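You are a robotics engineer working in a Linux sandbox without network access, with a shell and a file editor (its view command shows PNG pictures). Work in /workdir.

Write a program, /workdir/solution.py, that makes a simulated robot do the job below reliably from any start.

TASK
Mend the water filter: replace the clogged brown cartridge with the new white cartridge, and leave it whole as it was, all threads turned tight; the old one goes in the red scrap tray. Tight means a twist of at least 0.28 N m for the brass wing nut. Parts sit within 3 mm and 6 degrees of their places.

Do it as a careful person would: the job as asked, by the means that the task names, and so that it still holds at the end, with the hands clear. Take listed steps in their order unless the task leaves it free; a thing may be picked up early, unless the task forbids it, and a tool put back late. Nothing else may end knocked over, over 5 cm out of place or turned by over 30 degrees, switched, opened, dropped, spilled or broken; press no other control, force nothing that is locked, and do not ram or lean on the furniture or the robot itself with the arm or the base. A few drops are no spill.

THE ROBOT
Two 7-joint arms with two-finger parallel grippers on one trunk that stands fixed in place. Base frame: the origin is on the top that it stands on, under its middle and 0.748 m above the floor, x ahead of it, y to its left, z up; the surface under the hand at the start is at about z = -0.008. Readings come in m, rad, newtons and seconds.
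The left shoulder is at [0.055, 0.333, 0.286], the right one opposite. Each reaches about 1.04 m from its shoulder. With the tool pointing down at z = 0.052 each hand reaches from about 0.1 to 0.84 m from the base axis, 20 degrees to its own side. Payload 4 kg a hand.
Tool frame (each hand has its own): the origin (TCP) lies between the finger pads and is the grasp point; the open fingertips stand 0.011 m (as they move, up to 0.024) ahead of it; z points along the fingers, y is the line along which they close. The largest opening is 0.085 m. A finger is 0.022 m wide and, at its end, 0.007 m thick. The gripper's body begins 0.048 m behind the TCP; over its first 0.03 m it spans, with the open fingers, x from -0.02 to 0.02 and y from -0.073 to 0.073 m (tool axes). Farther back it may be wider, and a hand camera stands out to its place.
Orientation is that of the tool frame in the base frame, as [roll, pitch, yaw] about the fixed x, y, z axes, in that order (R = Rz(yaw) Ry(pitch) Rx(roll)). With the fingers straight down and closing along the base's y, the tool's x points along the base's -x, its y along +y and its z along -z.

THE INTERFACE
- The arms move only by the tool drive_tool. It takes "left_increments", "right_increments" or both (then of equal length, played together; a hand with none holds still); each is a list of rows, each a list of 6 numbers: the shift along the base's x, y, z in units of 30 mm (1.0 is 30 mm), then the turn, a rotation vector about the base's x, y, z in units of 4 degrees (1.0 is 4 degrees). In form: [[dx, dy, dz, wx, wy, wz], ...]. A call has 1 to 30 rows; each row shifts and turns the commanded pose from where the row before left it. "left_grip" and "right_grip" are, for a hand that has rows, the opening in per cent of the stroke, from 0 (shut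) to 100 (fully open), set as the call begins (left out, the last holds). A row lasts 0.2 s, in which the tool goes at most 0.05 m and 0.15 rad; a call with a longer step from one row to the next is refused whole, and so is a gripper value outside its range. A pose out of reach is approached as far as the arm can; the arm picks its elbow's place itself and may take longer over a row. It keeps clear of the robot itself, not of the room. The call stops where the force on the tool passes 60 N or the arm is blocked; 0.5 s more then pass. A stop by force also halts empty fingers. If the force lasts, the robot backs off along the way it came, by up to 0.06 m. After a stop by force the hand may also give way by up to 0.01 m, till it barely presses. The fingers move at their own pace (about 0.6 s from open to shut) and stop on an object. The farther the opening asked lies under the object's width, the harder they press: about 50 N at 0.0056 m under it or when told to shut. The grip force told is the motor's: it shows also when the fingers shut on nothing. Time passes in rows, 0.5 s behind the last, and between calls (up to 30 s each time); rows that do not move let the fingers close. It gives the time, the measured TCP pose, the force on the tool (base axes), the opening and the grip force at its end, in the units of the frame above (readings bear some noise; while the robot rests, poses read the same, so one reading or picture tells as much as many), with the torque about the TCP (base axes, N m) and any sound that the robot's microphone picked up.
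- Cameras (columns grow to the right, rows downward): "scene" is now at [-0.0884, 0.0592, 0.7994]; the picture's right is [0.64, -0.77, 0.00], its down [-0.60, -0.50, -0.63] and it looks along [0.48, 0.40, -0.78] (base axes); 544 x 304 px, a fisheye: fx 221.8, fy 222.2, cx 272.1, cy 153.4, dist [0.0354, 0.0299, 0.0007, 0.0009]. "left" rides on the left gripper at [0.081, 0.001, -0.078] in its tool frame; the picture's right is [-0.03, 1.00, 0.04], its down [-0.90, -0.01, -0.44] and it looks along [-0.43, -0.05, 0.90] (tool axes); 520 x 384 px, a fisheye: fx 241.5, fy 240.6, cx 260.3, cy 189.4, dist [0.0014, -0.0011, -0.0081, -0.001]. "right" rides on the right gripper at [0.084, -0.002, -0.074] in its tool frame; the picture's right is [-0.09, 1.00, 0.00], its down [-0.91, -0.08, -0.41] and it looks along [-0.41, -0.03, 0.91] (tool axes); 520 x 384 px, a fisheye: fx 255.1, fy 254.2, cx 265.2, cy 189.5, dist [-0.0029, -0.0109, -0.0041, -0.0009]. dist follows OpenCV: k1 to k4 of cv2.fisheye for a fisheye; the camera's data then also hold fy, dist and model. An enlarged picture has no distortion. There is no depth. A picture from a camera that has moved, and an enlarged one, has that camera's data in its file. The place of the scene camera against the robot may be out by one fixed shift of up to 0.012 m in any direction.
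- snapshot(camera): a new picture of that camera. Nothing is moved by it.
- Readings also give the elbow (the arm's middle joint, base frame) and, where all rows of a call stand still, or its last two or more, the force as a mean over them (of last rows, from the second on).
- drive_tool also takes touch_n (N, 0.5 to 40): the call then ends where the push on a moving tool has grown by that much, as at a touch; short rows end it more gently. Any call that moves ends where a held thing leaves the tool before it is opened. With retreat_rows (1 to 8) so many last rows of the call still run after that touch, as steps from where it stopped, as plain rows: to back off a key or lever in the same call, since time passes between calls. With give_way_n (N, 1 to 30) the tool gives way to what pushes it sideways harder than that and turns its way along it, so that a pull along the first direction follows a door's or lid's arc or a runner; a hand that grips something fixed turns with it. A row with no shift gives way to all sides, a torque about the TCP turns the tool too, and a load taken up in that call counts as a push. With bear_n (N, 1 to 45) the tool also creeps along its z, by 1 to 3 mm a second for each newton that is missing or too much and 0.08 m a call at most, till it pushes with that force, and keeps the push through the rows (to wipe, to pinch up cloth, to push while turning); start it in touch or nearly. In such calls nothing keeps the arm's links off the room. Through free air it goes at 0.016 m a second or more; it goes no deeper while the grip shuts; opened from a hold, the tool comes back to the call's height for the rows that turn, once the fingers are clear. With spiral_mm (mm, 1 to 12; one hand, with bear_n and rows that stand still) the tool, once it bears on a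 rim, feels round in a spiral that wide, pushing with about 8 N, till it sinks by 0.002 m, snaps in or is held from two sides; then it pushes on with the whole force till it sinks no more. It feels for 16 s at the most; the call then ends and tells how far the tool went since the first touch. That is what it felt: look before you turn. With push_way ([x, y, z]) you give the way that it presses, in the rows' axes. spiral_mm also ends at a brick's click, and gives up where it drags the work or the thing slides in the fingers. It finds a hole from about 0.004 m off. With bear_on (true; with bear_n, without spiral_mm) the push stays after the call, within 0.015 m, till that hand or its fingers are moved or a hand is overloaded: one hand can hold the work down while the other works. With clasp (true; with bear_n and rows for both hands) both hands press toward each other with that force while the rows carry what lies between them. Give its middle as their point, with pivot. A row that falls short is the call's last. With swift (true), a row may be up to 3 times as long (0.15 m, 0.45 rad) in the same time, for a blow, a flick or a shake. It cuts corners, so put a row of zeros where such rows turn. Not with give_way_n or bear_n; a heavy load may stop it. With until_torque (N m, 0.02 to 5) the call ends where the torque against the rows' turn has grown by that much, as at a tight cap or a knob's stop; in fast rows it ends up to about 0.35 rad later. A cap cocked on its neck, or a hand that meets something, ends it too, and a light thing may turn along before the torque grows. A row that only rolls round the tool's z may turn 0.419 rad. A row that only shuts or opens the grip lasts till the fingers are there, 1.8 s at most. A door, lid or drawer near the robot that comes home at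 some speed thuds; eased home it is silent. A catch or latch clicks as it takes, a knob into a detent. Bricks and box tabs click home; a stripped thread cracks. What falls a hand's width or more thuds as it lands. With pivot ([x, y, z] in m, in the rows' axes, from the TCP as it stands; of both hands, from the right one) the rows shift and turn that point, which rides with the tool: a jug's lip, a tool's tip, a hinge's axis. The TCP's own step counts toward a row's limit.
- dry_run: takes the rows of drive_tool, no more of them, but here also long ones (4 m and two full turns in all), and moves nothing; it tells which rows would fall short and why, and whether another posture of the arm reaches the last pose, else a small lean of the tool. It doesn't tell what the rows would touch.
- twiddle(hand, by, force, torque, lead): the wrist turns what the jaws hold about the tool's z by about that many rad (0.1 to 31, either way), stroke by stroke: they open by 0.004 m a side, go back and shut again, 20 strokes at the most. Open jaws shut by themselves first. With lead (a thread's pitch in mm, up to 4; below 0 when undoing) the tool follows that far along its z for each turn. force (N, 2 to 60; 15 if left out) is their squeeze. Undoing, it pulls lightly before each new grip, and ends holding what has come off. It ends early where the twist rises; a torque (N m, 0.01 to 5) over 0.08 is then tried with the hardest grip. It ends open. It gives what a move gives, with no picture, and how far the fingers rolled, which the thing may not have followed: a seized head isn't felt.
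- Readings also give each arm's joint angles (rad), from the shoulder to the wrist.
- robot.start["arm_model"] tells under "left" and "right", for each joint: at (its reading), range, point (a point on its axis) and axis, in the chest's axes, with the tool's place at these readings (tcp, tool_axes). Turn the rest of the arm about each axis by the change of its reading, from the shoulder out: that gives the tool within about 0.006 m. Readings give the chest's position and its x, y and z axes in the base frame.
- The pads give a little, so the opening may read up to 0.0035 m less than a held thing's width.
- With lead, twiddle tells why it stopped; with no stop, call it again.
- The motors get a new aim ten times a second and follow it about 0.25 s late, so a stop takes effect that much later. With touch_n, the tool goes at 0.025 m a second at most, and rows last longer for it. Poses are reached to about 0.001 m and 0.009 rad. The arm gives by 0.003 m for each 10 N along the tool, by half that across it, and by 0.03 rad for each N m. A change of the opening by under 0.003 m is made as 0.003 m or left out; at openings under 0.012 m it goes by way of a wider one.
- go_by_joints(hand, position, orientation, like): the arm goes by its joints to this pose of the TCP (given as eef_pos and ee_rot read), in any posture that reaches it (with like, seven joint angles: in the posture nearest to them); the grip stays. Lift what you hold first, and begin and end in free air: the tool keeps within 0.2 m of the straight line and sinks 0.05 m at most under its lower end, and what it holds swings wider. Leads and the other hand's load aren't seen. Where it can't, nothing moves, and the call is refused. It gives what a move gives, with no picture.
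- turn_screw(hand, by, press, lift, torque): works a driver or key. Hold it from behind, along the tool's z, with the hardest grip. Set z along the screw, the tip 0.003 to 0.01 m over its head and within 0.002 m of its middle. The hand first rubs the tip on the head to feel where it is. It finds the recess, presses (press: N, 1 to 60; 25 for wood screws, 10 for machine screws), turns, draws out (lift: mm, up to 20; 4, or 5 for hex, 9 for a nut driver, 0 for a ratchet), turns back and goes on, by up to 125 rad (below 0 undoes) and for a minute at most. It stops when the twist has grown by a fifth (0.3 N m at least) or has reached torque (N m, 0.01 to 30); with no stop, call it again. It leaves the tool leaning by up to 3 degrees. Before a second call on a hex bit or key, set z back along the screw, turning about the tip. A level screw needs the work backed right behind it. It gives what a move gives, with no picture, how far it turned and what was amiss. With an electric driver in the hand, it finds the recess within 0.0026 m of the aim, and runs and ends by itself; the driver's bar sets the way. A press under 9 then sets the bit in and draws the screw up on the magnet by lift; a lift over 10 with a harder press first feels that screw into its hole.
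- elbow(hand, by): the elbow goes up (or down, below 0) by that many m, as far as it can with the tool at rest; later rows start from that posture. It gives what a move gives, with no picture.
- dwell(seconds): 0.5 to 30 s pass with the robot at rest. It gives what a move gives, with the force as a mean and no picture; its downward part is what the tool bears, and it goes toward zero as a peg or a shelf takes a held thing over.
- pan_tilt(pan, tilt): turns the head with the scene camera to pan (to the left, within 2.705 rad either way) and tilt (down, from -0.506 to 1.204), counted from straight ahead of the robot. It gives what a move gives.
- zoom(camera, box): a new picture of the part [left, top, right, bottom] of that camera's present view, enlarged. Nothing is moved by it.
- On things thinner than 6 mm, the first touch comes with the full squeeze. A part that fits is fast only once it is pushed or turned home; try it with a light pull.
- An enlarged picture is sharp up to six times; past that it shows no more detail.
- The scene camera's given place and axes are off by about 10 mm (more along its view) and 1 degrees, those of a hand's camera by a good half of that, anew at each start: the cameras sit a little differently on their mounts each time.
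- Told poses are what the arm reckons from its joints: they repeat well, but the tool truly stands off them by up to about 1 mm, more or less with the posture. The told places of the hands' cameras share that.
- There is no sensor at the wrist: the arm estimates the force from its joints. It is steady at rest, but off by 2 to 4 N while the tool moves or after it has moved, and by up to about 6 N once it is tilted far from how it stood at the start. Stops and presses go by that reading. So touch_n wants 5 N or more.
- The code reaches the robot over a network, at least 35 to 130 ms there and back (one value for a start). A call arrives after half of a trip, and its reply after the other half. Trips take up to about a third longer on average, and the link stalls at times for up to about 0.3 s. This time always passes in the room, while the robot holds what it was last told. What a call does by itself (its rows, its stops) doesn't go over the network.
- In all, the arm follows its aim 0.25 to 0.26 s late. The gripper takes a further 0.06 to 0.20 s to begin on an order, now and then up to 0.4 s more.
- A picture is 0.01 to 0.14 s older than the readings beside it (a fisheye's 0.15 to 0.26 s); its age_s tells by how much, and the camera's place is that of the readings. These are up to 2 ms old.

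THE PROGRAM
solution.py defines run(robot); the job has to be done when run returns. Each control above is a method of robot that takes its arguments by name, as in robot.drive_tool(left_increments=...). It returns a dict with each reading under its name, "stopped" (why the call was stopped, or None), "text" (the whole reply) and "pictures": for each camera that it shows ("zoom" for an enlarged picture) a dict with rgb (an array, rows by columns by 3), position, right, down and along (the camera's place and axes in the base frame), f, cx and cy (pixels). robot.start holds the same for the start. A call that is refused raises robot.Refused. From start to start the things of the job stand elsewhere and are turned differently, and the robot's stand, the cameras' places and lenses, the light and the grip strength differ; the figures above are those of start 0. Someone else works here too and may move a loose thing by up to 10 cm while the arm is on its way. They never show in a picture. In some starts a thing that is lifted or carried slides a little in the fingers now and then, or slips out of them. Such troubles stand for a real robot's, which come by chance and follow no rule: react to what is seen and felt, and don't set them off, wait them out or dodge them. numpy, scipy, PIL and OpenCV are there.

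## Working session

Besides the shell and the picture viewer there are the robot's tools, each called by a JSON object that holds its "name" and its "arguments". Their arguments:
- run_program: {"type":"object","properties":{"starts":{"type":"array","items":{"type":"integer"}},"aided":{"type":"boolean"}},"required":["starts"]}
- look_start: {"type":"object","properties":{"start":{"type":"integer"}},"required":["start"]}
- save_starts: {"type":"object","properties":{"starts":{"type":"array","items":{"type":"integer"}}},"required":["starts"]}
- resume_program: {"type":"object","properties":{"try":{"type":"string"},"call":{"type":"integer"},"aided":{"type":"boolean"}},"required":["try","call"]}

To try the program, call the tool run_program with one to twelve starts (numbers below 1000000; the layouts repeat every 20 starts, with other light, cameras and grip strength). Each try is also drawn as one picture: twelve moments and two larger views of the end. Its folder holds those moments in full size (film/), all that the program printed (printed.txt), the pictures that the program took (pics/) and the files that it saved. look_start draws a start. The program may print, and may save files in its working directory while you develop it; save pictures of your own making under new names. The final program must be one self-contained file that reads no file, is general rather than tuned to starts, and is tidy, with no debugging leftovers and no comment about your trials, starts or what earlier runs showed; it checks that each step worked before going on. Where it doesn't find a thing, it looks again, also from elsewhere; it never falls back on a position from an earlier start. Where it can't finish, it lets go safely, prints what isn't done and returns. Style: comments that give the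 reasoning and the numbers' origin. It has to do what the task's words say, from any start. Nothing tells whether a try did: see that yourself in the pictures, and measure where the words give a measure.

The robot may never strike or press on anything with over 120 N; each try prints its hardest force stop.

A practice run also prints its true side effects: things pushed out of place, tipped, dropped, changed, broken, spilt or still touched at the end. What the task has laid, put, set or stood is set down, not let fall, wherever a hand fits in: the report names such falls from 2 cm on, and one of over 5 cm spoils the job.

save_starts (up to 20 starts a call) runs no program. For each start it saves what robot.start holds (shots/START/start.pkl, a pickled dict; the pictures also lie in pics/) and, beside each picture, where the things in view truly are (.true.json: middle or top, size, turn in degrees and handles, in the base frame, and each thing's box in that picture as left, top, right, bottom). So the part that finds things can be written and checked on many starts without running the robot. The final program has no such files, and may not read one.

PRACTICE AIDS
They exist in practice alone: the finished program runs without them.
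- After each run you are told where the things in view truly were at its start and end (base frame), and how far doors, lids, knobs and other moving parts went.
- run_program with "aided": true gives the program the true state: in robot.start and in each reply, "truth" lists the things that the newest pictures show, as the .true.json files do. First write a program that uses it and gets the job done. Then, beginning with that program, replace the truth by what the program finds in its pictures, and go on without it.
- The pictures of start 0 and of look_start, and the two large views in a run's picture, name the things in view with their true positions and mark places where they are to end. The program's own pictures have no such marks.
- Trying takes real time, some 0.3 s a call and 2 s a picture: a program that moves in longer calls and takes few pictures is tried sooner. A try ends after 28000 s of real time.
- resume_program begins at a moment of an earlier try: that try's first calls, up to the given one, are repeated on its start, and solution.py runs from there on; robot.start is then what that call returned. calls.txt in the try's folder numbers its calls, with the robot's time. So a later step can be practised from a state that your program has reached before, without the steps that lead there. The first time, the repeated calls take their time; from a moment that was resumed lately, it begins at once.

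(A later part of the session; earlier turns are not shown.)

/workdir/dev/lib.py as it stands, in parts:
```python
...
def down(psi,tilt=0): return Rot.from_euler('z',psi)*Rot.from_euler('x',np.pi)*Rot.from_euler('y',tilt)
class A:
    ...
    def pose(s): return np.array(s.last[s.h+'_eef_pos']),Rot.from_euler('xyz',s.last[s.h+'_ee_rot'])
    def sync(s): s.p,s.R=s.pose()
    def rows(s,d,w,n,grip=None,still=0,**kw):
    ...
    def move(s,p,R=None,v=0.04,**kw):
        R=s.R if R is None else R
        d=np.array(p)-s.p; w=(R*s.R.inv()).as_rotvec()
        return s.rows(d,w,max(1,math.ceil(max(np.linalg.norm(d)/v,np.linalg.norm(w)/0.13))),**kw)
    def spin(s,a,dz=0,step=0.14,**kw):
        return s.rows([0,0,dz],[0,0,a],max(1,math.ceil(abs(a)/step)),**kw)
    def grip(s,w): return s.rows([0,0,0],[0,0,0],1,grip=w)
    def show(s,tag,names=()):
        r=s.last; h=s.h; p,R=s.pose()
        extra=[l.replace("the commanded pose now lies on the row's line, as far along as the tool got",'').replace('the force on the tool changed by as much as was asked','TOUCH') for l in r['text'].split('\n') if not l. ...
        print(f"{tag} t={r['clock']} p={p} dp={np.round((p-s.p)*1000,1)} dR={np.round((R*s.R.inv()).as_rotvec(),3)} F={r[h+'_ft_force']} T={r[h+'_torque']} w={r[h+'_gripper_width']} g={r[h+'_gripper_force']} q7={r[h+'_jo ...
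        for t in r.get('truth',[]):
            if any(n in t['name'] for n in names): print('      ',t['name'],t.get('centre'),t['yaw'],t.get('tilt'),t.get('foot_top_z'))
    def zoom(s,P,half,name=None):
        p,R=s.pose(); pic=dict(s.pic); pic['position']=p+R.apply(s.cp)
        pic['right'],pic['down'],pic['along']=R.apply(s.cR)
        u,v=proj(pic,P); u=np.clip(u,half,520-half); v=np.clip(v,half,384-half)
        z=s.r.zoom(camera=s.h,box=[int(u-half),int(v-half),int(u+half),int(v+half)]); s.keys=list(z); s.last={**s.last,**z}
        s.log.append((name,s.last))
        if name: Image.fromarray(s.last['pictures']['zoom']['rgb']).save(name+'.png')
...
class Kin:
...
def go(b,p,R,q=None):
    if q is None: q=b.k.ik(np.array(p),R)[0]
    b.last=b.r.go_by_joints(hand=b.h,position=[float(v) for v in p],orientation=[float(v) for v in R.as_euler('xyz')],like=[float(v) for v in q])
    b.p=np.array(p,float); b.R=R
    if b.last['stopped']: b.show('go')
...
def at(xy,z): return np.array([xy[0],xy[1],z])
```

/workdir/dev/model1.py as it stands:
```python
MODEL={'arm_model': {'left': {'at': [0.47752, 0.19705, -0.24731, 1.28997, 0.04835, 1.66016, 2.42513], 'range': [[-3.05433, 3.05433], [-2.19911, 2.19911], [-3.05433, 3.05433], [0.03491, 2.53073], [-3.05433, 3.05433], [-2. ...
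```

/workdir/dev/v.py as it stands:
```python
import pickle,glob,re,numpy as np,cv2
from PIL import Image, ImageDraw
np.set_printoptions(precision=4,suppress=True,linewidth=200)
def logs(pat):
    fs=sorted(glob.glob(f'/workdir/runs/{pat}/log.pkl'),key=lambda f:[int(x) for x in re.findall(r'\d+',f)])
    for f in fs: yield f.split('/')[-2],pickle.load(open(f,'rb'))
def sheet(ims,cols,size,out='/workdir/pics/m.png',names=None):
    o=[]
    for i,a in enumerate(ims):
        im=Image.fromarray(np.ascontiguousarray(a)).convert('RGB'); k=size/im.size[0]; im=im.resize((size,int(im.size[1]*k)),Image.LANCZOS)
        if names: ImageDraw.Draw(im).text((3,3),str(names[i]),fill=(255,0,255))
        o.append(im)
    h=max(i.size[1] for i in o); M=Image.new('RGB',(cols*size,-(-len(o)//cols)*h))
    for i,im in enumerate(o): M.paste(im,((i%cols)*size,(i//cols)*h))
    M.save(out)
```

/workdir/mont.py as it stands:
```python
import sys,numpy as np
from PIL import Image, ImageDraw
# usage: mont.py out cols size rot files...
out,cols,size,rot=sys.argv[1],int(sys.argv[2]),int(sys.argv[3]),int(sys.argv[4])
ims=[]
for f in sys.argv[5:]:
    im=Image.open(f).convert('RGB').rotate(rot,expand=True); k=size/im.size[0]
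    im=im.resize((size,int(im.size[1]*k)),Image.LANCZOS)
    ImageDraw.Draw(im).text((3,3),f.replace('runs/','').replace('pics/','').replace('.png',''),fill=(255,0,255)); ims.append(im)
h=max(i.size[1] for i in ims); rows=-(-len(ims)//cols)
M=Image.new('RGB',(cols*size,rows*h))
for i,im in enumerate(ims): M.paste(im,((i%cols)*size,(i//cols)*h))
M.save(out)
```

{"name": "resume_program", "arguments": {"try": "007_start1", "call": 130, "aided": true}}

```text
start 1: the program ran to its end; ended at 336 s after 69 calls; force stops 0; side effects: none; picture: runs/011_start1/film.png
truly, at the start (base frame, m): white cartridge middle [0.292, -0.2, 0.037], turned -159.0 degrees; black sealing cap middle [0.299, -0.041, 0.131], turned -91.0 degrees; clear filter dome middle [0.299, -0.041, 0.102], turned -91.0 degrees; brass wing nut middle [0.299, -0.041, 0.18], turned -91.0 degrees; clogged brown cartridge middle [0.299, -0.041, 0.081], turned -91.0 degrees; bore scrap top [0.297, 0.209, -0.004], turned -87.0 degrees; leaflet middle [0.579, -0.007, 0.124], turned -105.0 degrees; red scrap tray middle [0.297, 0.209, 0.007], turned -87.0 degrees
truly, at the end (base frame, m): white cartridge middle [0.3, -0.041, 0.081], turned -52.0 degrees; black sealing cap middle [0.417, -0.371, 0.003], turned 50.0 degrees; clear filter dome middle [0.151, -0.1, 0.058], turned -91.0 degrees; brass wing nut middle [0.38, -0.28, 0.002], turned 89.0 degrees; clogged brown cartridge middle [0.297, 0.208, 0.041], turned -91.0 degrees; bore scrap top [0.297, 0.209, -0.004], turned -87.0 degrees; leaflet middle [0.579, -0.007, 0.124], turned -105.0 degrees; red scrap tray middle [0.297, 0.209, 0.007], turned -87.0 degrees
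9, -0.042, 0.101] -91.0 0 [0.056, 0.147]
lift t=277.3 p=[ 0.2992 -0.0413  0.3378] dp=[-0.1 -0.3 -0.9] dR=[-0.     0.     0.002] F=[0.9, -0.4, 0.2] T=[-0.03, 0.4, -0.04] w=0.0528 g=69.8 q7=0.01 
       clogged brown cartridge [0.3, -0.042, 0.28] -91.0 0 [0.235, 0.326]
touch t=285.0 p=[0.2969 0.2087 0.0985] dp=[-0.1 -0.3  3.8] dR=[-0.001 -0.004 -0.003] F=[2.5, -0.3, 2.7] T=[0.11, 0.46, 0.13] w=0.0528 g=69.8 q7=-0.278 ['stopped in row 7 (right hand): TOUCH; ']
       clogged brown cartridge [0.297, 0.208, 0.041] -91.0 0 [-0.004, 0.086]
up t=287.1 p=[0.2968 0.209  0.1487] dp=[-0.2  0.   0. ] dR=[0.001 0.002 0.   ] F=[0.5, -0.5, 1.4] T=[-0.04, 0.29, -0.06] w=0.0708 g=0.0 q7=-0.278 
       clogged brown cartridge [0.297, 0.208, 0.041] -91.0 0 [-0.004, 0.086]
white grip t=307.9 p=[ 0.2917 -0.1996  0.0934] dp=[-0.3  0.4 -0.8] dR=[-0.002 -0.001 -0.002] F=[0.8, -1.9, 3.9] T=[0.04, 0.27, 0.06] w=0.0519 g=69.8 q7=-1.536 
       white cartridge [0.292, -0.2, 0.037] -159.0 0 [-0.008, 0.082]
w t=318.5 p=[ 0.3017 -0.0405  0.1677] dp=[-0.6  0.5 -1. ] dR=[-0.003 -0.    -0.001] F=[-0.8, 0.4, 2.0] T=[-0.23, -0.04, 0.04] w=0.0519 g=70.0 q7=0.012 
       white cartridge [0.303, -0.04, 0.111] -50.0 0 [0.066, 0.157]
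ins 0.003 t=322.4 p=[ 0.3018 -0.0403  0.1388] dp=[-0.5  0.7  4.1] dR=[ 0.004  0.008 -0.001] F=[0.0, -0.4, 2.2] T=[0.18, 0.23, 0.26] w=0.0519 g=69.5 q7=0.023 ['stopped in row 10 (right hand): TOUCH; ']
       white cartridge [0.301, -0.041, 0.082] -51.0 2 [0.036, 0.129]
ins 0.002 t=326.0 p=[ 0.3011 -0.0406  0.1387] dp=[-0.2  0.4  4. ] dR=[ 0.002 -0.005 -0.   ] F=[-0.5, 0.9, 3.3] T=[-0.15, 0.21, 0.08] w=0.0519 g=69.7 q7=0.014 ['stopped in row 10 (right hand): TOUCH; ']
       white cartridge [0.301, -0.041, 0.082] -51.0 2 [0.036, 0.128]
ins 0.001 t=329.6 p=[ 0.3002 -0.0418  0.1383] dp=[-0.1 -0.8  3.6] dR=[ 0.005 -0.003  0.   ] F=[1.4, 3.3, 0.0] T=[-0.3, 0.29, -0.04] w=0.0519 g=69.9 q7=0.014 ['stopped in row 10 (right hand): TOUCH; ']
       white cartridge [0.3, -0.042, 0.082] -51.0 1 [0.036, 0.128]
ins 0 t=333.2 p=[ 0.2997 -0.0409  0.1382] dp=[0.4 0.1 3.5] dR=[-0.01   0.002 -0.   ] F=[0.4, -1.3, 2.9] T=[0.01, 0.16, 0.12] w=0.0519 g=69.3 q7=0.0 ['stopped in row 10 (right hand): TOUCH; ']
       white cartridge [0.3, -0.041, 0.082] -51.0 0 [0.036, 0.127]
done t=335.9 p=[ 0.2994 -0.0415  0.3008] dp=[ 0.1 -0.5  0.8] dR=[ 0.002 -0.002  0.   ] F=[0.2, 0.1, 2.4] T=[-0.08, 0.05, -0.09] w=0.0699 g=0.0 q7=0.012 
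       white cartridge [0.3, -0.041, 0.081] -52.0 0 [0.036, 0.127]
```

```bash
cd /workdir; R=runs/011_start1; sed -n 2,14p $R/printed.txt | cut -c1-200; python3 mont.py pics/m.png 4 380 180 $R/{park_cap,old0,old2,seat0,seat1,w0,w1,w2}.png
```

```text
touch t=228.6 p=[ 0.3199 -0.3999  0.0276] dp=[-0.1  0.1  4.1] dR=[ 0.001 -0.002 -0.004] F=[0.6, -1.4, 2.1] T=[0.2, 0.18, 0.09] w=0.0231 g=70.8 q7=1.169 ['stopped in row 7 (right hand): TOUCH; ']
       black sealing cap [0.32, -0.401, 0.003] 40.0 0 [-0.009, 0.015]
up t=231.4 p=[ 0.3205 -0.4003  0.0764] dp=[ 0.5 -0.3 -1.1] dR=[0. 0. 0.] F=[1.0, -1.3, 1.6] T=[0.11, 0.23, -0.14] w=0.0597 g=0.1 q7=1.164 
       black sealing cap [0.322, -0.401, 0.003] 40.0 0 [-0.008, 0.015]
table t=239.7 p=[ 0.3989 -0.3995  0.0082] dp=[-1.1  0.5 11.2] dR=[-0.001  0.002  0.   ] F=[-0.3, -0.3, 1.7] T=[-0.11, 0.05, 0.03] w=0.0852 g=0.0 q7=1.077 ['stopped in row 10 (right hand): TOUCH; ']
table t=244.2 p=[ 0.4008 -0.4008  0.0079] dp=[ 0.8 -0.8 10.9] dR=[-0.     0.     0.001] F=[0.5, -1.0, 2.0] T=[0.1, 0.13, 0.0] w=0.0705 g=0.3 q7=1.073 ['stopped in row 12 (right hand): TOUCH; ']
table t=247.4 p=[ 0.3993 -0.3994  0.0179] dp=[-0.7  0.6 20.9] dR=[ 0.001  0.002 -0.   ] F=[-0.4, -1.2, 3.6] T=[0.12, -0.04, -0.15] w=0.0543 g=0.2 q7=1.07 ['stopped in row 6 (right hand): TOUCH; ']
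table t=251.1 p=[ 0.4014 -0.4008  0.0147] dp=[ 1.4 -0.8 17.7] dR=[0. 0. 0.] F=[0.0, -1.5, 2.4] T=[0.14, 0.01, -0.01] w=0.0345 g=0.0 q7=1.068 ['stopped in row 8 (right hand): TOUCH; ']
table t=254.7 p=[ 0.3999 -0.3995  0.0157] dp=[-0.1  0.5 18.7] dR=[0. 0. 0.] F=[0.5, -0.7, 0.1] T=[-0.02, 0.13, 0.0] w=0.0171 g=0.1 q7=1.063 ['stopped in row 7 (right hand): TOUCH; ']
table t=258.2 p=[ 0.3999 -0.4005  0.0154] dp=[-0.1 -0.5 18.4] dR=[0. 0. 0.] F=[1.5, -0.6, 1.6] T=[-0.05, 0.21, 0.0] w=0.0 g=51.2 q7=1.063 ['stopped in row 7 (right hand): TOUCH; ']
old lower t=270.2 p=[ 0.2994 -0.0406  0.1337] dp=[ 0.1  0.4 43.7] dR=[ 0.001 -0.002 -0.003] F=[-1.4, 0.2, 3.8] T=[-0.13, -0.07, -0.07] w=0.0624 g=0.0 q7=-0.002 ['stopped in row 16 (right hand): TOUCH;
old grip t=272.8 p=[ 0.2994 -0.0409  0.1386] dp=[ 0.1  0.1 -0.1] dR=[-0.  0.  0.] F=[1.1, 0.0, 1.7] T=[0.02, 0.16, -0.12] w=0.0528 g=70.3 q7=-0.002 
       clogged brown cartridge [0.3, -0.041, 0.081] -91.0 0 [0.036, 0.127]
```

View /workdir/pics/m.png

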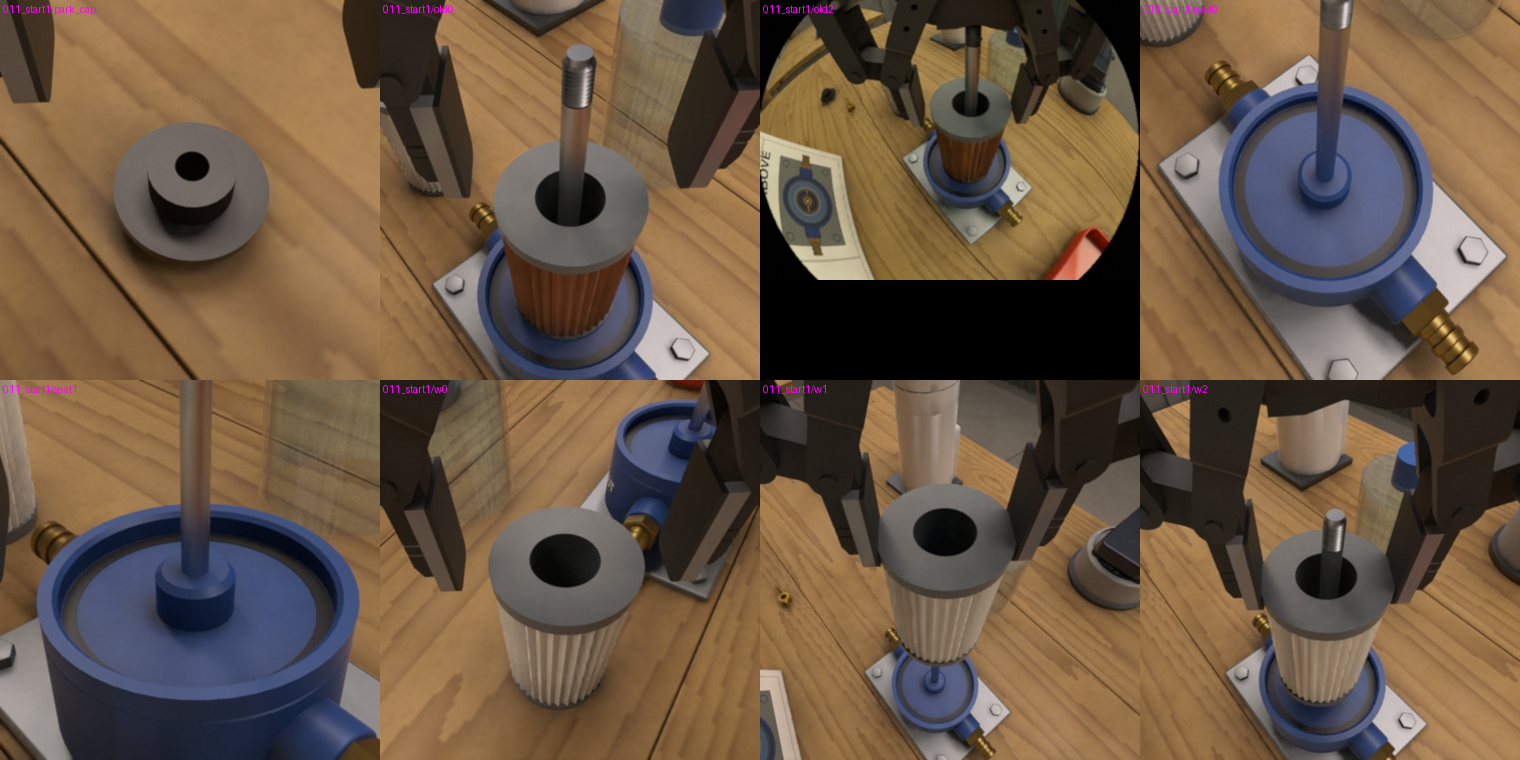

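```bash
cd /workdir
tail -1 runs/011_start1/calls.txt; cat > dev/e8.py <<'E'
def run(robot):
    a=A(robot,'right'); a.k=Kin(MODEL,'right')
    c=np.array([0.2993,-0.041]); zt=-0.0085; R=down(0.9)
    def tr(n): return [t for t in a.last['truth'] if n in t['name']][0]
    def pick(xy,z,w,R,zs=0.3):
        go(a,at(xy,zs),R); a.move(at(xy,z),grip=w,still=2); a.zoom(a.p-[0,0,.015],80,None); a.grip(0); a.move(at(xy,zs))
    def tries(name,zfree,zin,offs):
        for off in offs:
            a.move(at(c+off,zfree+0.003)); a.move(at(c+off,zfree)); t=tr(name)['centre']; a.move(at(c+off,zin),v=0.003,touch_n=10); a.show('ins %s %s'%(off,t),[name]); a.sync(); a.move(at(a.p,zfree))
    pick([0.417,-0.371],0.0275,0.06,down(0.3)); go(a,at(c,0.3),R); a.move(at(c,0.228),still=2); a.zoom(a.p-[0,0,.03],90,'c0')
    tries('cap',0.222,0.205,[(0.003,0),(0.002,0),(0.001,0),(-0.001,0),(-0.002,0),(-0.003,0)])
    a.move(at(c,0.222)); a.move(at(c,0.15),v=0.005,touch_n=10); a.show('cap in',['cap']); a.sync(); a.grip(0.05); a.move(at(c,0.3))
    pick([0.151,-0.100],0.133,0.06,down(1.2),0.34); go(a,at(c,0.34),R); a.move(at(c,0.205),v=0.03,still=2); a.zoom(a.p-[0,0,.03],110,'d0')
    tries('dome',0.215,0.170,[(0.003,0),(0.002,0),(0.001,0),(-0.001,0),(-0.002,0),(-0.003,0)])
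    a.move(at(c,0.215)); a.move(at(c,0.17),v=0.005,touch_n=10); a.show('dome in',['dome']); a.sync(); a.grip(0.06); a.move(at(c,0.3)); a.show('dome in',['dome'])
    pick([0.38,-0.28],0.0175,0.05,down(np.radians(89))); R=down(2.0); go(a,at(c,0.3),R); a.move(at(c,0.218),still=2); a.zoom(a.p-[0,0,.03],70,'n0')
    tries('wing',0.212,0.2,[(0.003,0),(0.002,0),(0.001,0),(-0.001,0),(-0.002,0),(-0.003,0)])
    a.move(at(c,0.212)); a.move(at(c,0.2),v=0.002,touch_n=8); a.show('nut on',['wing']); a.sync()
    pickle.dump(dict(log=a.log),open('log.pkl','wb'))
E
cat dev/lib.py dev/model1.py dev/e8.py > solution.py
```

```text
199 335.9 s drive_tool
```

{"name": "resume_program", "arguments": {"try": "011_start1", "call": 199, "aided": true}}

```text
start 1: the program ran to its end; ended at 469 s after 107 calls; force stops 0; side effects: bore nut is still touched; picture: runs/012_start1/film.png
truly, at the start (base frame, m): white cartridge middle [0.292, -0.2, 0.037], turned -159.0 degrees; black sealing cap middle [0.299, -0.041, 0.131], turned -91.0 degrees; clear filter dome middle [0.299, -0.041, 0.102], turned -91.0 degrees; brass wing nut middle [0.299, -0.041, 0.18], turned -91.0 degrees; clogged brown cartridge middle [0.299, -0.041, 0.081], turned -91.0 degrees; bore scrap top [0.297, 0.209, -0.004], turned -87.0 degrees; leaflet middle [0.579, -0.007, 0.124], turned -105.0 degrees; red scrap tray middle [0.297, 0.209, 0.007], turned -87.0 degrees
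truly, at the end (base frame, m): white cartridge middle [0.3, -0.041, 0.081], turned -52.0 degrees; black sealing cap middle [0.3, -0.041, 0.131], turned 83.0 degrees; clear filter dome middle [0.299, -0.041, 0.102], turned -110.0 degrees; brass wing nut middle [0.297, -0.04, 0.193], turned 115.0 degrees; clogged brown cartridge middle [0.297, 0.208, 0.041], turned -84.0 degrees; bore scrap top [0.297, 0.209, -0.004], turned -87.0 degrees; leaflet middle [0.579, -0.007, 0.124], turned -105.0 degrees; red scrap tray middle [0.297, 0.209, 0.007], turned -87.0 degrees
6, 0.169]
dome in t=427.4 p=[ 0.298  -0.0405  0.1779] dp=[-1.3  0.5  7.9] dR=[-0.002  0.001  0.002] F=[-1.0, 0.2, 3.1] T=[-0.11, 0.03, 0.05] w=0.0327 g=71.0 q7=-0.002 ['stopped in row 9 (right hand): TOUCH; ']
       clear filter dome [0.299, -0.041, 0.102] -110.0 0 [0.036, 0.169]
dome in t=429.9 p=[ 0.2983 -0.0413  0.3003] dp=[-1.  -0.3  0.3] dR=[ 0.002 -0.001 -0.   ] F=[-0.8, -1.3, 1.8] T=[0.06, -0.03, -0.05] w=0.06 g=0.0 q7=0.009 
       clear filter dome [0.299, -0.041, 0.102] -110.0 0 [0.036, 0.169]
ins (0.003, 0) [0.303, -0.04, 0.197] t=447.6 p=[ 0.302  -0.041   0.2078] dp=[-0.3  0.   7.8] dR=[ 0.002  0.001 -0.003] F=[-0.5, 0.0, 2.1] T=[-0.09, 0.11, 0.01] w=0.0168 g=70.8 q7=1.112 ['stopped in row 4 (right hand): TOUCH; ']
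       brass wing nut [0.303, -0.04, 0.193] 115.0 0 [0.182, 0.204]
ins (0.002, 0) [0.302, -0.04, 0.197] t=451.2 p=[ 0.3007 -0.0412  0.2078] dp=[-0.6 -0.2  7.8] dR=[-0.     0.001  0.001] F=[-1.6, 0.2, 1.4] T=[-0.06, 0.04, 0.15] w=0.0168 g=70.7 q7=1.108 ['stopped in row 4 (right hand): TOUCH; ']
       brass wing nut [0.302, -0.041, 0.193] 115.0 0 [0.182, 0.204]
ins (0.001, 0) [0.302, -0.04, 0.196] t=455.0 p=[ 0.2991 -0.0418  0.2047] dp=[-1.2 -0.8  4.7] dR=[ 0.    -0.001 -0.   ] F=[-2.8, -3.2, 1.4] T=[-0.08, 0.07, 0.03] w=0.0168 g=70.3 q7=1.103 ['stopped in row 4 (right hand): TOUCH; ']
       brass wing nut [0.3, -0.041, 0.19] 115.0 0 [0.179, 0.201]
ins (-0.001, 0) [0.301, -0.039, 0.198] t=458.8 p=[ 0.299  -0.0412  0.2059] dp=[ 0.7 -0.2  5.9] dR=[-0.002  0.    -0.001] F=[-3.0, -2.3, 1.4] T=[-0.17, -0.08, -0.09] w=0.0168 g=71.0 q7=1.1 ['stopped in row 4 (right hand): TOUCH; ']
       brass wing nut [0.3, -0.041, 0.191] 115.0 0 [0.18, 0.202]
ins (-0.002, 0) [0.3, -0.039, 0.197] t=462.8 p=[ 0.2987 -0.0398  0.2075] dp=[1.4 1.2 7.5] dR=[ 0.    -0.001  0.001] F=[1.9, -0.7, 2.1] T=[0.06, 0.29, -0.09] w=0.0168 g=71.2 q7=1.094 ['stopped in row 4 (right hand): TOUCH; ']
       brass wing nut [0.299, -0.039, 0.193] 115.0 0 [0.182, 0.203]
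ins (-0.003, 0) [0.297, -0.04, 0.196] t=466.6 p=[ 0.2987 -0.0418  0.2025] dp=[ 2.4 -0.8  2.5] dR=[-0.    -0.005 -0.003] F=[2.4, -5.3, 11.3] T=[0.08, 0.17, 0.08] w=0.0168 g=70.8 q7=1.089 
       brass wing nut [0.299, -0.041, 0.188] 115.0 0 [0.177, 0.199]
nut on t=469.4 p=[ 0.2967 -0.0403  0.2079] dp=[-2.6  0.7  7.9] dR=[0.002 0.004 0.002] F=[0.4, -0.6, 2.8] T=[0.17, 0.25, 0.01] w=0.0168 g=70.8 q7=1.089 ['stopped in row 4 (right hand): TOUCH; ']
       brass wing nut [0.297, -0.04, 0.193] 115.0 0 [0.182, 0.204]
```

```bash
cd /workdir; cat runs/012_start1/printed.txt | sed -e 's/ dR=.*F=/ F=/' -e 's/ T=\[[^]]*\]//' -e 's/ g=.*q7=[-0-9.]*//' -e 's/stopped in row//' -e 's/(right hand)//' | paste - - | cut -c1-250 | head -16
```

```text
ins (0.003, 0) [0.303, -0.04, 0.198] t=354.9 p=[ 0.3027 -0.0407  0.2187] dp=[ 0.4  0.3 13.7] F=[0.3, -0.2, 1.6] w=0.0231 [' 4 : TOUCH; ']	       black sealing cap [0.303, -0.041, 0.194] 84.0 0 [0.182, 0.206]
ins (0.002, 0) [0.302, -0.041, 0.197] t=358.8 p=[ 0.3    -0.0413  0.2173] dp=[-1.3 -0.3 12.3] F=[-0.3, 0.6, 2.0] w=0.0231 [' 5 : TOUCH; ']	       black sealing cap [0.301, -0.041, 0.192] 84.0 0 [0.18, 0.204]
ins (0.001, 0) [0.302, -0.041, 0.197] t=362.6 p=[ 0.3001 -0.041   0.2172] dp=[-0.2  0.  12.2] F=[0.2, -0.8, 1.6] w=0.0231 [' 5 : TOUCH; ']	       black sealing cap [0.301, -0.041, 0.192] 84.0 0 [0.18, 0.204]
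ins (-0.001, 0) [0.3, -0.041, 0.197] t=366.6 p=[ 0.2995 -0.0412  0.2054] dp=[ 1.2 -0.2  0.4] F=[-0.5, -0.7, 1.4] w=0.0231 	       black sealing cap [0.3, -0.041, 0.181] 84.0 0 [0.169, 0.193]
ins (-0.002, 0) [0.298, -0.041, 0.197] t=370.6 p=[ 0.2976 -0.0415  0.2055] dp=[ 0.3 -0.5  0.5] F=[4.8, -2.2, 2.4] w=0.0231 	       black sealing cap [0.298, -0.041, 0.181] 84.0 0 [0.169, 0.193]
ins (-0.003, 0) [0.296, -0.04, 0.197] t=374.3 p=[ 0.296  -0.04    0.2188] dp=[-0.3  1.  13.8] F=[1.3, -1.4, 3.2] w=0.0231 [' 4 : TOUCH; ']	       black sealing cap [0.297, -0.04, 0.194] 84.0 0 [0.182, 0.206]
cap in t=379.6 p=[ 0.2991 -0.041   0.1557] dp=[-0.2  0.   5.7] F=[0.0, 0.2, 2.6] w=0.0231 [' 15 : TOUCH; ']	       black sealing cap [0.3, -0.041, 0.131] 83.0 0 [0.119, 0.143]
ins (0.003, 0) [0.303, -0.041, 0.14] t=396.5 p=[ 0.3008 -0.0408  0.2097] dp=[-1.5  0.2 39.7] F=[-0.8, -1.6, 1.0] w=0.0327 [' 4 : TOUCH; ']	       clear filter dome [0.301, -0.041, 0.134] -109.0 0 [0.068, 0.201]
ins (0.002, 0) [0.303, -0.041, 0.139] t=400.2 p=[ 0.3009 -0.0411  0.2095] dp=[-0.4 -0.1 39.5] F=[-0.9, -0.8, 2.8] w=0.0327 [' 4 : TOUCH; ']	       clear filter dome [0.301, -0.041, 0.134] -109.0 0 [0.067, 0.201]
ins (0.001, 0) [0.303, -0.041, 0.14] t=406.0 p=[ 0.2996 -0.0415  0.1782] dp=[-0.7 -0.5  8.2] F=[-2.7, 0.4, 3.0] w=0.0327 [' 15 : TOUCH; ']	       clear filter dome [0.3, -0.042, 0.103] -109.0 0 [0.036, 0.169]
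ins (-0.001, 0) [0.302, -0.041, 0.14] t=411.8 p=[ 0.2998 -0.0412  0.1782] dp=[ 1.5 -0.2  8.2] F=[-2.5, -1.1, 4.6] w=0.0327 [' 15 : TOUCH; ']	       clear filter dome [0.3, -0.041, 0.103] -109.0 0 [0.036, 0.169]
ins (-0.002, 0) [0.299, -0.041, 0.139] t=417.6 p=[ 0.2984 -0.0406  0.1782] dp=[1.1 0.4 8.2] F=[0.1, -0.6, 3.0] w=0.0327 [' 15 : TOUCH; ']	       clear filter dome [0.299, -0.041, 0.103] -109.0 0 [0.036, 0.169]
ins (-0.003, 0) [0.297, -0.041, 0.14] t=423.4 p=[ 0.2979 -0.0413  0.178 ] dp=[ 1.6 -0.3  8. ] F=[4.9, 0.7, 3.5] w=0.0327 [' 15 : TOUCH; ']	       clear filter dome [0.299, -0.041, 0.103] -109.0 0 [0.036, 0.169]
dome in t=427.4 p=[ 0.298  -0.0405  0.1779] dp=[-1.3  0.5  7.9] F=[-1.0, 0.2, 3.1] w=0.0327 [' 9 : TOUCH; ']	       clear filter dome [0.299, -0.041, 0.102] -110.0 0 [0.036, 0.169]
dome in t=429.9 p=[ 0.2983 -0.0413  0.3003] dp=[-1.  -0.3  0.3] F=[-0.8, -1.3, 1.8] w=0.06 	       clear filter dome [0.299, -0.041, 0.102] -110.0 0 [0.036, 0.169]
ins (0.003, 0) [0.303, -0.04, 0.197] t=447.6 p=[ 0.302  -0.041   0.2078] dp=[-0.3  0.   7.8] F=[-0.5, 0.0, 2.1] w=0.0168 [' 4 : TOUCH; ']	       brass wing nut [0.303, -0.04, 0.193] 115.0 0 [0.182, 0.204]
```

```bash
cd /workdir
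grep -n "466.6" runs/012_start1/calls.txt; cat > dev/e9.py <<'E'
def run(robot):
    a=A(robot,'right'); a.k=Kin(MODEL,'right')
    a.rows([0.0017,-0.0012,0.0015],[0,0,0],1,still=1); a.sync(); a.show('c',['wing'])
    a.spin(-np.pi,dz=-0.0006,step=0.3); a.show('turn',['wing'])
    a.rows([0,0,0.005],[0,0,0],1); a.show('pull',['wing']); a.rows([0,0,-0.004],[0,0,0],1)
    a.grip(0.05); a.spin(2*np.pi,step=0.41); a.grip(0); a.show('back')
    for k in range(5):
        a.spin(-2*np.pi,dz=-0.00125,step=0.41,until_torque=0.3); a.show('turn',['wing'])
        if a.last['stopped']: return
        a.grip(0.05); a.spin(2*np.pi,step=0.41); a.grip(0)
    a.spin(-2*np.pi,dz=-0.00125,step=0.1,until_torque=0.25); a.show('slow',['wing'])
    if not a.last['stopped']:
        a.grip(0.05); a.spin(2*np.pi,step=0.41); a.grip(0)
        a.spin(-2*np.pi,dz=-0.00125,step=0.1,until_torque=0.25); a.show('slow',['wing'])
    a.sync()
    a.last=robot.dwell(seconds=1); a.show('dw')
    for k in range(25):
        a.spin(-0.03,still=3); a.show('s',['wing'])
E
cat dev/lib.py dev/model1.py dev/e9.py > solution.py
```

```text
303:303 466.6 s drive_tool
```

{"name": "resume_program", "arguments": {"try": "012_start1", "call": 303, "aided": true}}

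```text
start 1: the program ran to its end; ended at 620 s after 61 calls; force stops 0; side effects: bore nut is still touched; picture: runs/013_start1/film.png
truly, at the start (base frame, m): white cartridge middle [0.292, -0.2, 0.037], turned -159.0 degrees; black sealing cap middle [0.299, -0.041, 0.131], turned -91.0 degrees; clear filter dome middle [0.299, -0.041, 0.102], turned -91.0 degrees; brass wing nut middle [0.299, -0.041, 0.18], turned -91.0 degrees; clogged brown cartridge middle [0.299, -0.041, 0.081], turned -91.0 degrees; bore scrap top [0.297, 0.209, -0.004], turned -87.0 degrees; leaflet middle [0.579, -0.007, 0.124], turned -105.0 degrees; red scrap tray middle [0.297, 0.209, 0.007], turned -87.0 degrees
truly, at the end (base frame, m): white cartridge middle [0.3, -0.041, 0.081], turned -52.0 degrees; black sealing cap middle [0.3, -0.041, 0.131], turned 83.0 degrees; clear filter dome middle [0.299, -0.041, 0.102], turned -113.0 degrees; brass wing nut middle [0.299, -0.041, 0.18], turned 112.0 degrees; clogged brown cartridge middle [0.297, 0.208, 0.041], turned -84.0 degrees; bore scrap top [0.297, 0.209, -0.004], turned -87.0 degrees; leaflet middle [0.579, -0.007, 0.124], turned -105.0 degrees; red scrap tray middle [0.297, 0.209, 0.007], turned -87.0 degrees
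7, -1.8, 3.4] T=[0.18, 0.04, 0.68] w=0.0159 g=71.2 q7=0.634 
       brass wing nut [0.299, -0.041, 0.18] 114.0 0 [0.169, 0.191]
s t=606.4 p=[ 0.2984 -0.0409  0.1951] dp=[-0.1  0.4 -0.2] dR=[-0.002 -0.001  0.019] F=[0.2, -0.3, 2.0] T=[0.19, -0.19, 0.63] w=0.0159 g=70.3 q7=0.611 
       brass wing nut [0.299, -0.041, 0.18] 113.0 0 [0.169, 0.191]
s t=607.7 p=[ 0.2984 -0.0408  0.1951] dp=[-0.1  0.5 -0.2] dR=[ 0.    -0.     0.014] F=[0.8, -0.1, 1.2] T=[0.26, -0.15, 0.38] w=0.0165 g=71.0 q7=0.585 
       brass wing nut [0.299, -0.041, 0.18] 113.0 0 [0.169, 0.191]
s t=609.1 p=[ 0.2981 -0.0407  0.1951] dp=[-0.4  0.6 -0.2] dR=[-0.001  0.002  0.02 ] F=[0.3, -0.9, 0.1] T=[0.31, -0.25, 0.51] w=0.0165 g=70.8 q7=0.565 
       brass wing nut [0.299, -0.041, 0.18] 113.0 0 [0.169, 0.191]
s t=610.4 p=[ 0.2982 -0.0408  0.1951] dp=[-0.3  0.5 -0.2] dR=[0.002 0.001 0.015] F=[2.2, 2.3, 2.5] T=[0.09, 0.34, 0.29] w=0.0165 g=71.2 q7=0.539 
       brass wing nut [0.299, -0.041, 0.18] 113.0 0 [0.169, 0.191]
s t=611.8 p=[ 0.2983 -0.0409  0.1951] dp=[-0.2  0.4 -0.2] dR=[0.004 0.    0.018] F=[1.9, 2.3, 1.4] T=[0.11, 0.4, 0.38] w=0.0165 g=71.0 q7=0.52 
       brass wing nut [0.299, -0.041, 0.18] 112.0 0 [0.169, 0.191]
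s t=613.1 p=[ 0.2984 -0.041   0.195 ] dp=[-0.1  0.3 -0.3] dR=[0.005 0.    0.019] F=[0.6, 0.2, 2.5] T=[-0.03, 0.22, 0.34] w=0.0165 g=70.3 q7=0.497 
       brass wing nut [0.299, -0.041, 0.18] 112.0 0 [0.169, 0.191]
s t=614.5 p=[ 0.2983 -0.0409  0.195 ] dp=[-0.2  0.4 -0.3] dR=[0.004 0.001 0.014] F=[0.9, 1.7, 0.5] T=[-0.23, 0.22, 0.19] w=0.0168 g=70.2 q7=0.471 
       brass wing nut [0.299, -0.041, 0.18] 112.0 0 [0.169, 0.191]
s t=615.8 p=[ 0.2983 -0.0407  0.195 ] dp=[-0.2  0.6 -0.3] dR=[0.004 0.002 0.016] F=[0.9, 0.6, 2.1] T=[0.16, -0.13, 0.19] w=0.0168 g=71.3 q7=0.449 
       brass wing nut [0.299, -0.041, 0.18] 112.0 0 [0.169, 0.191]
s t=617.2 p=[ 0.2983 -0.0408  0.195 ] dp=[-0.2  0.5 -0.3] dR=[-0.002 -0.001  0.013] F=[1.0, -0.1, 1.8] T=[0.26, 0.27, 0.17] w=0.0168 g=70.2 q7=0.422 
       brass wing nut [0.299, -0.041, 0.18] 112.0 0 [0.169, 0.191]
s t=618.5 p=[ 0.2984 -0.0409  0.195 ] dp=[-0.1  0.4 -0.3] dR=[ 0.    -0.     0.014] F=[0.3, 2.6, 1.2] T=[0.15, -0.18, 0.18] w=0.0168 g=70.9 q7=0.401 
       brass wing nut [0.299, -0.041, 0.18] 112.0 0 [0.169, 0.191]
s t=619.9 p=[ 0.2985 -0.041   0.195 ] dp=[ 0.   0.3 -0.3] dR=[ 0.    -0.     0.014] F=[2.1, -0.8, 2.0] T=[-0.01, 0.25, 0.29] w=0.0168 g=71.0 q7=0.377 
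       brass wing nut [0.299, -0.041, 0.18] 112.0 0 [0.169, 0.191]
```

```bash
cd /workdir; cat > dev/sq.sh <<'E'
sed -e 's/ g=.*q7=/ q7=/' -e 's/stopped in row//' -e 's/(right hand)//' -e 's/ p=\[[^]]*\]//' $1 | awk '/^ /{printf "%s", $0; next}{printf "\n%s",$0}' | sed 's/  */ /g'
E
sh dev/sq.sh runs/013_start1/printed.txt | cut -c1-290 | head -24
```

```text
c t=466.6 dp=[0. 0. 0.] dR=[0. 0. 0.] F=[1.2, 2.9, 3.6] T=[-0.37, 0.05, -0.09] w=0.0159 q7=1.098 brass wing nut [0.299, -0.042, 0.19] 97.0 0 [0.179, 0.201]
turn t=469.7 dp=[ 0.2 0.4 -1.6] dR=[ 0.006 -0.008 -0.003] F=[3.6, 3.2, 2.0] T=[-0.08, 0.21, 0.17] w=0.0156 q7=-1.319 brass wing nut [0.299, -0.041, 0.188] -84.0 0 [0.177, 0.199]
pull t=470.4 dp=[ 0.2 0.4 -6.6] dR=[ 0.006 -0.008 -0.003] F=[7.4, 5.6, -11.9] T=[-0.05, 0.26, 0.18] w=0.0156 q7=-1.321 brass wing nut [0.299, -0.041, 0.188] -85.0 0 [0.177, 0.199]
back t=479.9 dp=[ 0.6 -0.2 -1.3] dR=[ 0. -0.006 -0.001] F=[3.4, 0.2, 1.9] T=[0.04, 0.07, -0.04] w=0.0156 q7=3.058 
turn t=486.8 dp=[ 0.3 0.4 -1.3] dR=[ 0.003 -0.007 -0.005] F=[5.1, 0.3, 2.4] T=[0.2, 0.43, 0.0] w=0.0156 q7=-1.08 brass wing nut [0.299, -0.041, 0.186] -87.0 0 [0.176, 0.197]
turn t=502.1 dp=[ 0.4 0.4 -1.3] dR=[ 0.007 -0.008 -0.003] F=[3.8, 1.1, 2.2] T=[0.22, 0.1, -0.07] w=0.0156 q7=-1.045 brass wing nut [0.299, -0.041, 0.185] -87.0 0 [0.174, 0.196]
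turn t=516.6 dp=[ 0.4 0.3 -1.8] dR=[ 0.006 -0.008 -0.003] F=[2.2, 2.6, 1.8] T=[-0.03, 0.17, -0.07] w=0.0156 q7=-1.07 brass wing nut [0.299, -0.041, 0.184] -88.0 0 [0.173, 0.195]
turn t=529.7 dp=[ 0.5 0.5 -1.8] dR=[ 0.006 -0.008 -0.007] F=[4.5, -0.6, 2.4] T=[0.05, 0.34, -0.02] w=0.0156 q7=-1.021 brass wing nut [0.299, -0.041, 0.183] -88.0 0 [0.172, 0.194]
turn t=542.6 dp=[ 0.5 0.4 -2.3] dR=[ 0.006 -0.009 -0.001] F=[2.7, 0.3, 1.8] T=[0.28, 0.1, -0.06] w=0.0156 q7=-0.97 brass wing nut [0.299, -0.041, 0.182] -88.0 0 [0.171, 0.192]
slow t=567.7 dp=[ 0.4 0. -2.9] dR=[0. 0. 0.006] F=[3.3, 3.9, 1.8] T=[-0.22, 0.13, 0.06] w=0.0156 q7=-2.185 brass wing nut [0.299, -0.041, 0.18] -88.0 0 [0.169, 0.191]
slow t=584.6 dp=[ 0.2 0.2 -0.5] dR=[-0.005 -0.005 -2.458] F=[0.1, -0.5, 3.2] T=[0.03, -0.04, -0.2] w=0.0156 q7=0.958 [' 27 : the torque grew by the amount asked; the commanded pose is now the measured one'] brass wing nut [0.299, -0.041, 0.18] 131.0 0 [0.169, 0.191]
dw t=586.1 dp=[0. 0. 0.] dR=[ 0. -0. 0.003] F=[-0.4, -1.5, 3.3] T=[-0.05, 0.07, -0.14] w=0.0156 q7=0.962 
s t=587.5 dp=[0. 0. 0.] dR=[ 0. -0. 0.011] F=[0.4, -1.4, 3.7] T=[0.15, 0.18, 0.21] w=0.0156 q7=0.942 brass wing nut [0.299, -0.041, 0.18] 130.0 0 [0.169, 0.191]
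s t=588.8 dp=[0. 0. 0.] dR=[-0. -0. 0.008] F=[1.5, 0.3, 2.5] T=[-0.24, 0.46, -0.06] w=0.0156 q7=0.918 brass wing nut [0.299, -0.041, 0.18] 129.0 0 [0.169, 0.191]
s t=590.2 dp=[0. 0.1 0. ] dR=[-0.003 -0.001 0.01 ] F=[1.2, -0.7, 2.0] T=[-0.1, 0.39, -0.03] w=0.0156 q7=0.895 brass wing nut [0.299, -0.041, 0.18] 127.0 0 [0.169, 0.191]
s t=591.5 dp=[0.1 0.1 0. ] dR=[-0.003 -0.001 0.01 ] F=[1.1, -0.7, 3.8] T=[-0.11, 0.33, 0.15] w=0.0156 q7=0.871 brass wing nut [0.299, -0.041, 0.18] 126.0 0 [0.169, 0.191]
s t=592.9 dp=[ 0.1 0.1 -0.1] dR=[-0.002 0. 0.014] F=[0.8, -0.8, 2.8] T=[0.24, 0.11, 0.33] w=0.0156 q7=0.852 brass wing nut [0.299, -0.041, 0.18] 125.0 0 [0.169, 0.191]
s t=594.2 dp=[ 0.1 0.1 -0.1] dR=[-0.002 0. 0.011] F=[0.2, 1.0, 1.2] T=[-0.1, 0.03, -0.09] w=0.0156 q7=0.827 brass wing nut [0.299, -0.041, 0.18] 123.0 0 [0.169, 0.191]
s t=595.6 dp=[ 0.1 0.1 -0.1] dR=[-0.003 -0. 0.015] F=[0.7, -0.6, 1.0] T=[0.19, 0.13, 0.33] w=0.0156 q7=0.805 brass wing nut [0.299, -0.041, 0.18] 122.0 0 [0.169, 0.191]
s t=596.9 dp=[ 0.1 0.1 -0.1] dR=[-0.003 -0. 0.017] F=[1.1, -0.8, 2.0] T=[0.34, 0.05, 0.17] w=0.0156 q7=0.784 brass wing nut [0.299, -0.041, 0.18] 121.0 0 [0.169, 0.191]
s t=598.3 dp=[ 0.1 0.1 -0.1] dR=[-0.002 0.001 0.013] F=[1.7, 0.3, 3.7] T=[-0.13, 0.52, 0.3] w=0.0156 q7=0.759 brass wing nut [0.299, -0.041, 0.18] 119.0 0 [0.169, 0.191]
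s t=599.6 dp=[ 0.1 0.2 -0.1] dR=[-0.003 -0. 0.017] F=[2.5, -0.8, 2.2] T=[-0.02, 0.72, 0.26] w=0.0156 q7=0.738 brass wing nut [0.299, -0.041, 0.18] 118.0 0 [0.169, 0.191]
s t=601.0 dp=[ 0.1 0.2 -0.1] dR=[-0.003 -0. 0.017] F=[0.6, -0.4, 4.0] T=[-0.07, 0.43, 0.32] w=0.0159 q7=0.716 brass wing nut [0.299, -0.041, 0.18] 117.0 0 [0.169, 0.191]
```

```bash
cd /workdir
cat > dev/e10.py <<'E'
def run(robot):
    a=A(robot,'right'); a.k=Kin(MODEL,'right')
    def tr(n): return [t for t in a.last['truth'] if n in t['name']][0]
    def yaw(R): x=R.apply([1,0,0]); return np.arctan2(x[1],x[0])
    def regrip(off):
        a.grip(0.05); a.sync()
        d=(np.radians(tr('wing')['yaw']+off)-yaw(a.R)+np.pi/2)%np.pi-np.pi/2
        a.move([0.2987,-0.041,0.195],down(yaw(a.R)+d),still=3); print('free',a.last['right_torque'][2]); a.grip(0)
    def rep():
        r=a.last; ex=[l for l in r['text'].split('\n') if not l.startswith(('left','right_','right joints','chest','head','clock'))]
        print(tr('wing')['yaw'],r['right_torque'][2],round((a.pose()[1]*a.R.inv()).as_rotvec()[2],3),r['right_gripper_width'],ex or '',end=' | ')
        return ex
    regrip(22.5)
    for k in range(16): a.spin(0.08,still=2); rep()
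    print()
    regrip(-22.5)
    for k in range(60):
        a.spin(-0.06,still=2)
        if rep(): print(list(a.last)); break
    for k in range(3): a.spin(-0.06,still=2); rep()
E
cat dev/lib.py dev/model1.py dev/e10.py > solution.py; tail -1 runs/013_start1/calls.txt
```

```text
364 619.9 s drive_tool
```

{"name": "resume_program", "arguments": {"try": "013_start1", "call": 364, "aided": true}}

```text
start 1: the program ran to its end; ended at 720 s after 86 calls; force stops 0; side effects: bore nut is still touched; picture: runs/014_start1/film.png
truly, at the start (base frame, m): white cartridge middle [0.292, -0.2, 0.037], turned -159.0 degrees; black sealing cap middle [0.299, -0.041, 0.131], turned -91.0 degrees; clear filter dome middle [0.299, -0.041, 0.102], turned -91.0 degrees; brass wing nut middle [0.299, -0.041, 0.18], turned -91.0 degrees; clogged brown cartridge middle [0.299, -0.041, 0.081], turned -91.0 degrees; bore scrap top [0.297, 0.209, -0.004], turned -87.0 degrees; leaflet middle [0.579, -0.007, 0.124], turned -105.0 degrees; red scrap tray middle [0.297, 0.209, 0.007], turned -87.0 degrees
truly, at the end (base frame, m): white cartridge middle [0.3, -0.041, 0.081], turned -52.0 degrees; black sealing cap middle [0.3, -0.041, 0.131], turned 83.0 degrees; clear filter dome middle [0.299, -0.041, 0.102], turned -113.0 degrees; brass wing nut middle [0.299, -0.041, 0.18], turned -3.0 degrees; clogged brown cartridge middle [0.297, 0.208, 0.041], turned -84.0 degrees; bore scrap top [0.297, 0.209, -0.004], turned -87.0 degrees; leaflet middle [0.579, -0.007, 0.124], turned -105.0 degrees; red scrap tray middle [0.297, 0.209, 0.007], turned -87.0 degrees
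free -0.03
113.0 -0.63 -0.011 0.0156  | 118.0 -0.53 -0.006 0.0156  | 122.0 -0.26 -0.009 0.0156  | 127.0 -0.24 -0.007 0.0156  | 132.0 -0.23 -0.005 0.0156  | 137.0 -0.14 -0.001 0.0156  | 141.0 0.02 -0.003 0.0156  | 146.0 -0.12 0.003 0.0156  | 151.0 -0.08 -0.0 0.0156  | 155.0 0.07 -0.002 0.0156  | 160.0 -0.02 -0.002 0.0156  | 165.0 0.0 -0.0 0.0156  | 169.0 -0.01 -0.003 0.0156  | 174.0 0.01 0.001 0.0156  | 178.0 0.0 -0.004 0.0156  | -177.0 0.05 -0.002 0.0156  | 
free 0.0
180.0 0.07 0.004 0.0156  | 176.0 0.05 0.002 0.0156  | 173.0 0.09 0.007 0.0156  | 169.0 -0.05 0.005 0.0156  | 166.0 -0.05 0.005 0.0156  | 162.0 -0.14 0.002 0.0156  | 159.0 -0.11 0.002 0.0156  | 156.0 -0.08 0.005 0.0156  | 152.0 -0.11 0.008 0.0156  | 149.0 0.01 0.002 0.0156  | 145.0 -0.07 0.004 0.0156  | 142.0 -0.1 0.001 0.0156  | 138.0 0.02 0.002 0.0156  | 135.0 0.03 0.006 0.0156  | 132.0 -0.11 0.001 0.0156  | 129.0 0.09 0.006 0.0156  | 126.0 0.31 0.011 0.0156  | 123.0 0.42 0.012 0.0156  | 120.0 0.31 0.018 0.0156  | 118.0 0.44 0.015 0.0156  | 115.0 0.15 0.017 0.0156  | 112.0 0.25 0.018 0.0159  | 109.0 0.52 0.019 0.0159  | 106.0 0.4 0.023 0.0159  | 103.0 0.86 0.022 0.0159  | 101.0 0.43 0.028 0.0159  | 98.0 0.98 0.032 0.0159  | 95.0 0.87 0.036 0.0165  | 92.0 0.89 0.039 0.0165  | 89.0 1.22 0.035 0.0165  | 86.0 1.37 0.045 0.0165  | 83.0 1.46 0.044 0.0168  | 80.0 1.43 0.046 0.0168  | 77.0 1.59 0.05 0.0168  | 74.0 1.71 0.055 0.0171  | 71.0 1.66 0.055 0.0171  | 68.0 1.77 0.054 0.0177  | 65.0 1.89 0.06 0.0177  | 62.0 2.06 0.061 0.0177  | 60.0 2.07 0.065 0.018  | 57.0 2.05 0.064 0.018  | 54.0 2.02 0.071 0.0183  | 51.0 2.2 0.072 0.0189  | 48.0 2.36 0.075 0.0189  | 46.0 2.43 0.079 0.0192  | 43.0 2.48 0.076 0.0195  | 40.0 2.62 0.084 0.0201  | 38.0 2.59 0.084 0.0204  | 35.0 2.61 0.085 0.0207  | 33.0 2.74 0.088 0.0213  | 30.0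 2.81 0.09 0.0216  | 28.0 2.82 0.094 0.0219  | 25.0 2.89 0.091 0.0225  | 22.0 3.09 0.097 0.0228  | 19.0 3.15 0.099 0.0231  | 16.0 2.91 0.102 0.0237  | 14.0 3.22 0.102 0.0237  | 11.0 3.24 0.107 0.024  | 8.0 3.36 0.107 0.0243  | 5.0 3.5 0.11 0.0249  | 3.0 3.66 0.11 0.0252  | 0.0 3.33 0.116 0.0255  | -3.0 3.86 0.119 0.0261  |
```

```bash
cd /workdir
cd dev; python3 -c "
from v import *
L=list(logs('010_*'))
ims=[]
for n,l in L[0::4]:
    a=l['log'][4][1]['pictures']['zoom']['rgb'][::-1,::-1]; ims.append((255*(a[220:500]/255)**0.6).astype('uint8'))
    a=l['log'][2][1]['pictures']['zoom']['rgb'][::-1,::-1]; ims.append((255*(a[100:380]/255)**0.6).astype('uint8'))
sheet(ims,2,780)
"
```

```text
(no output)
```

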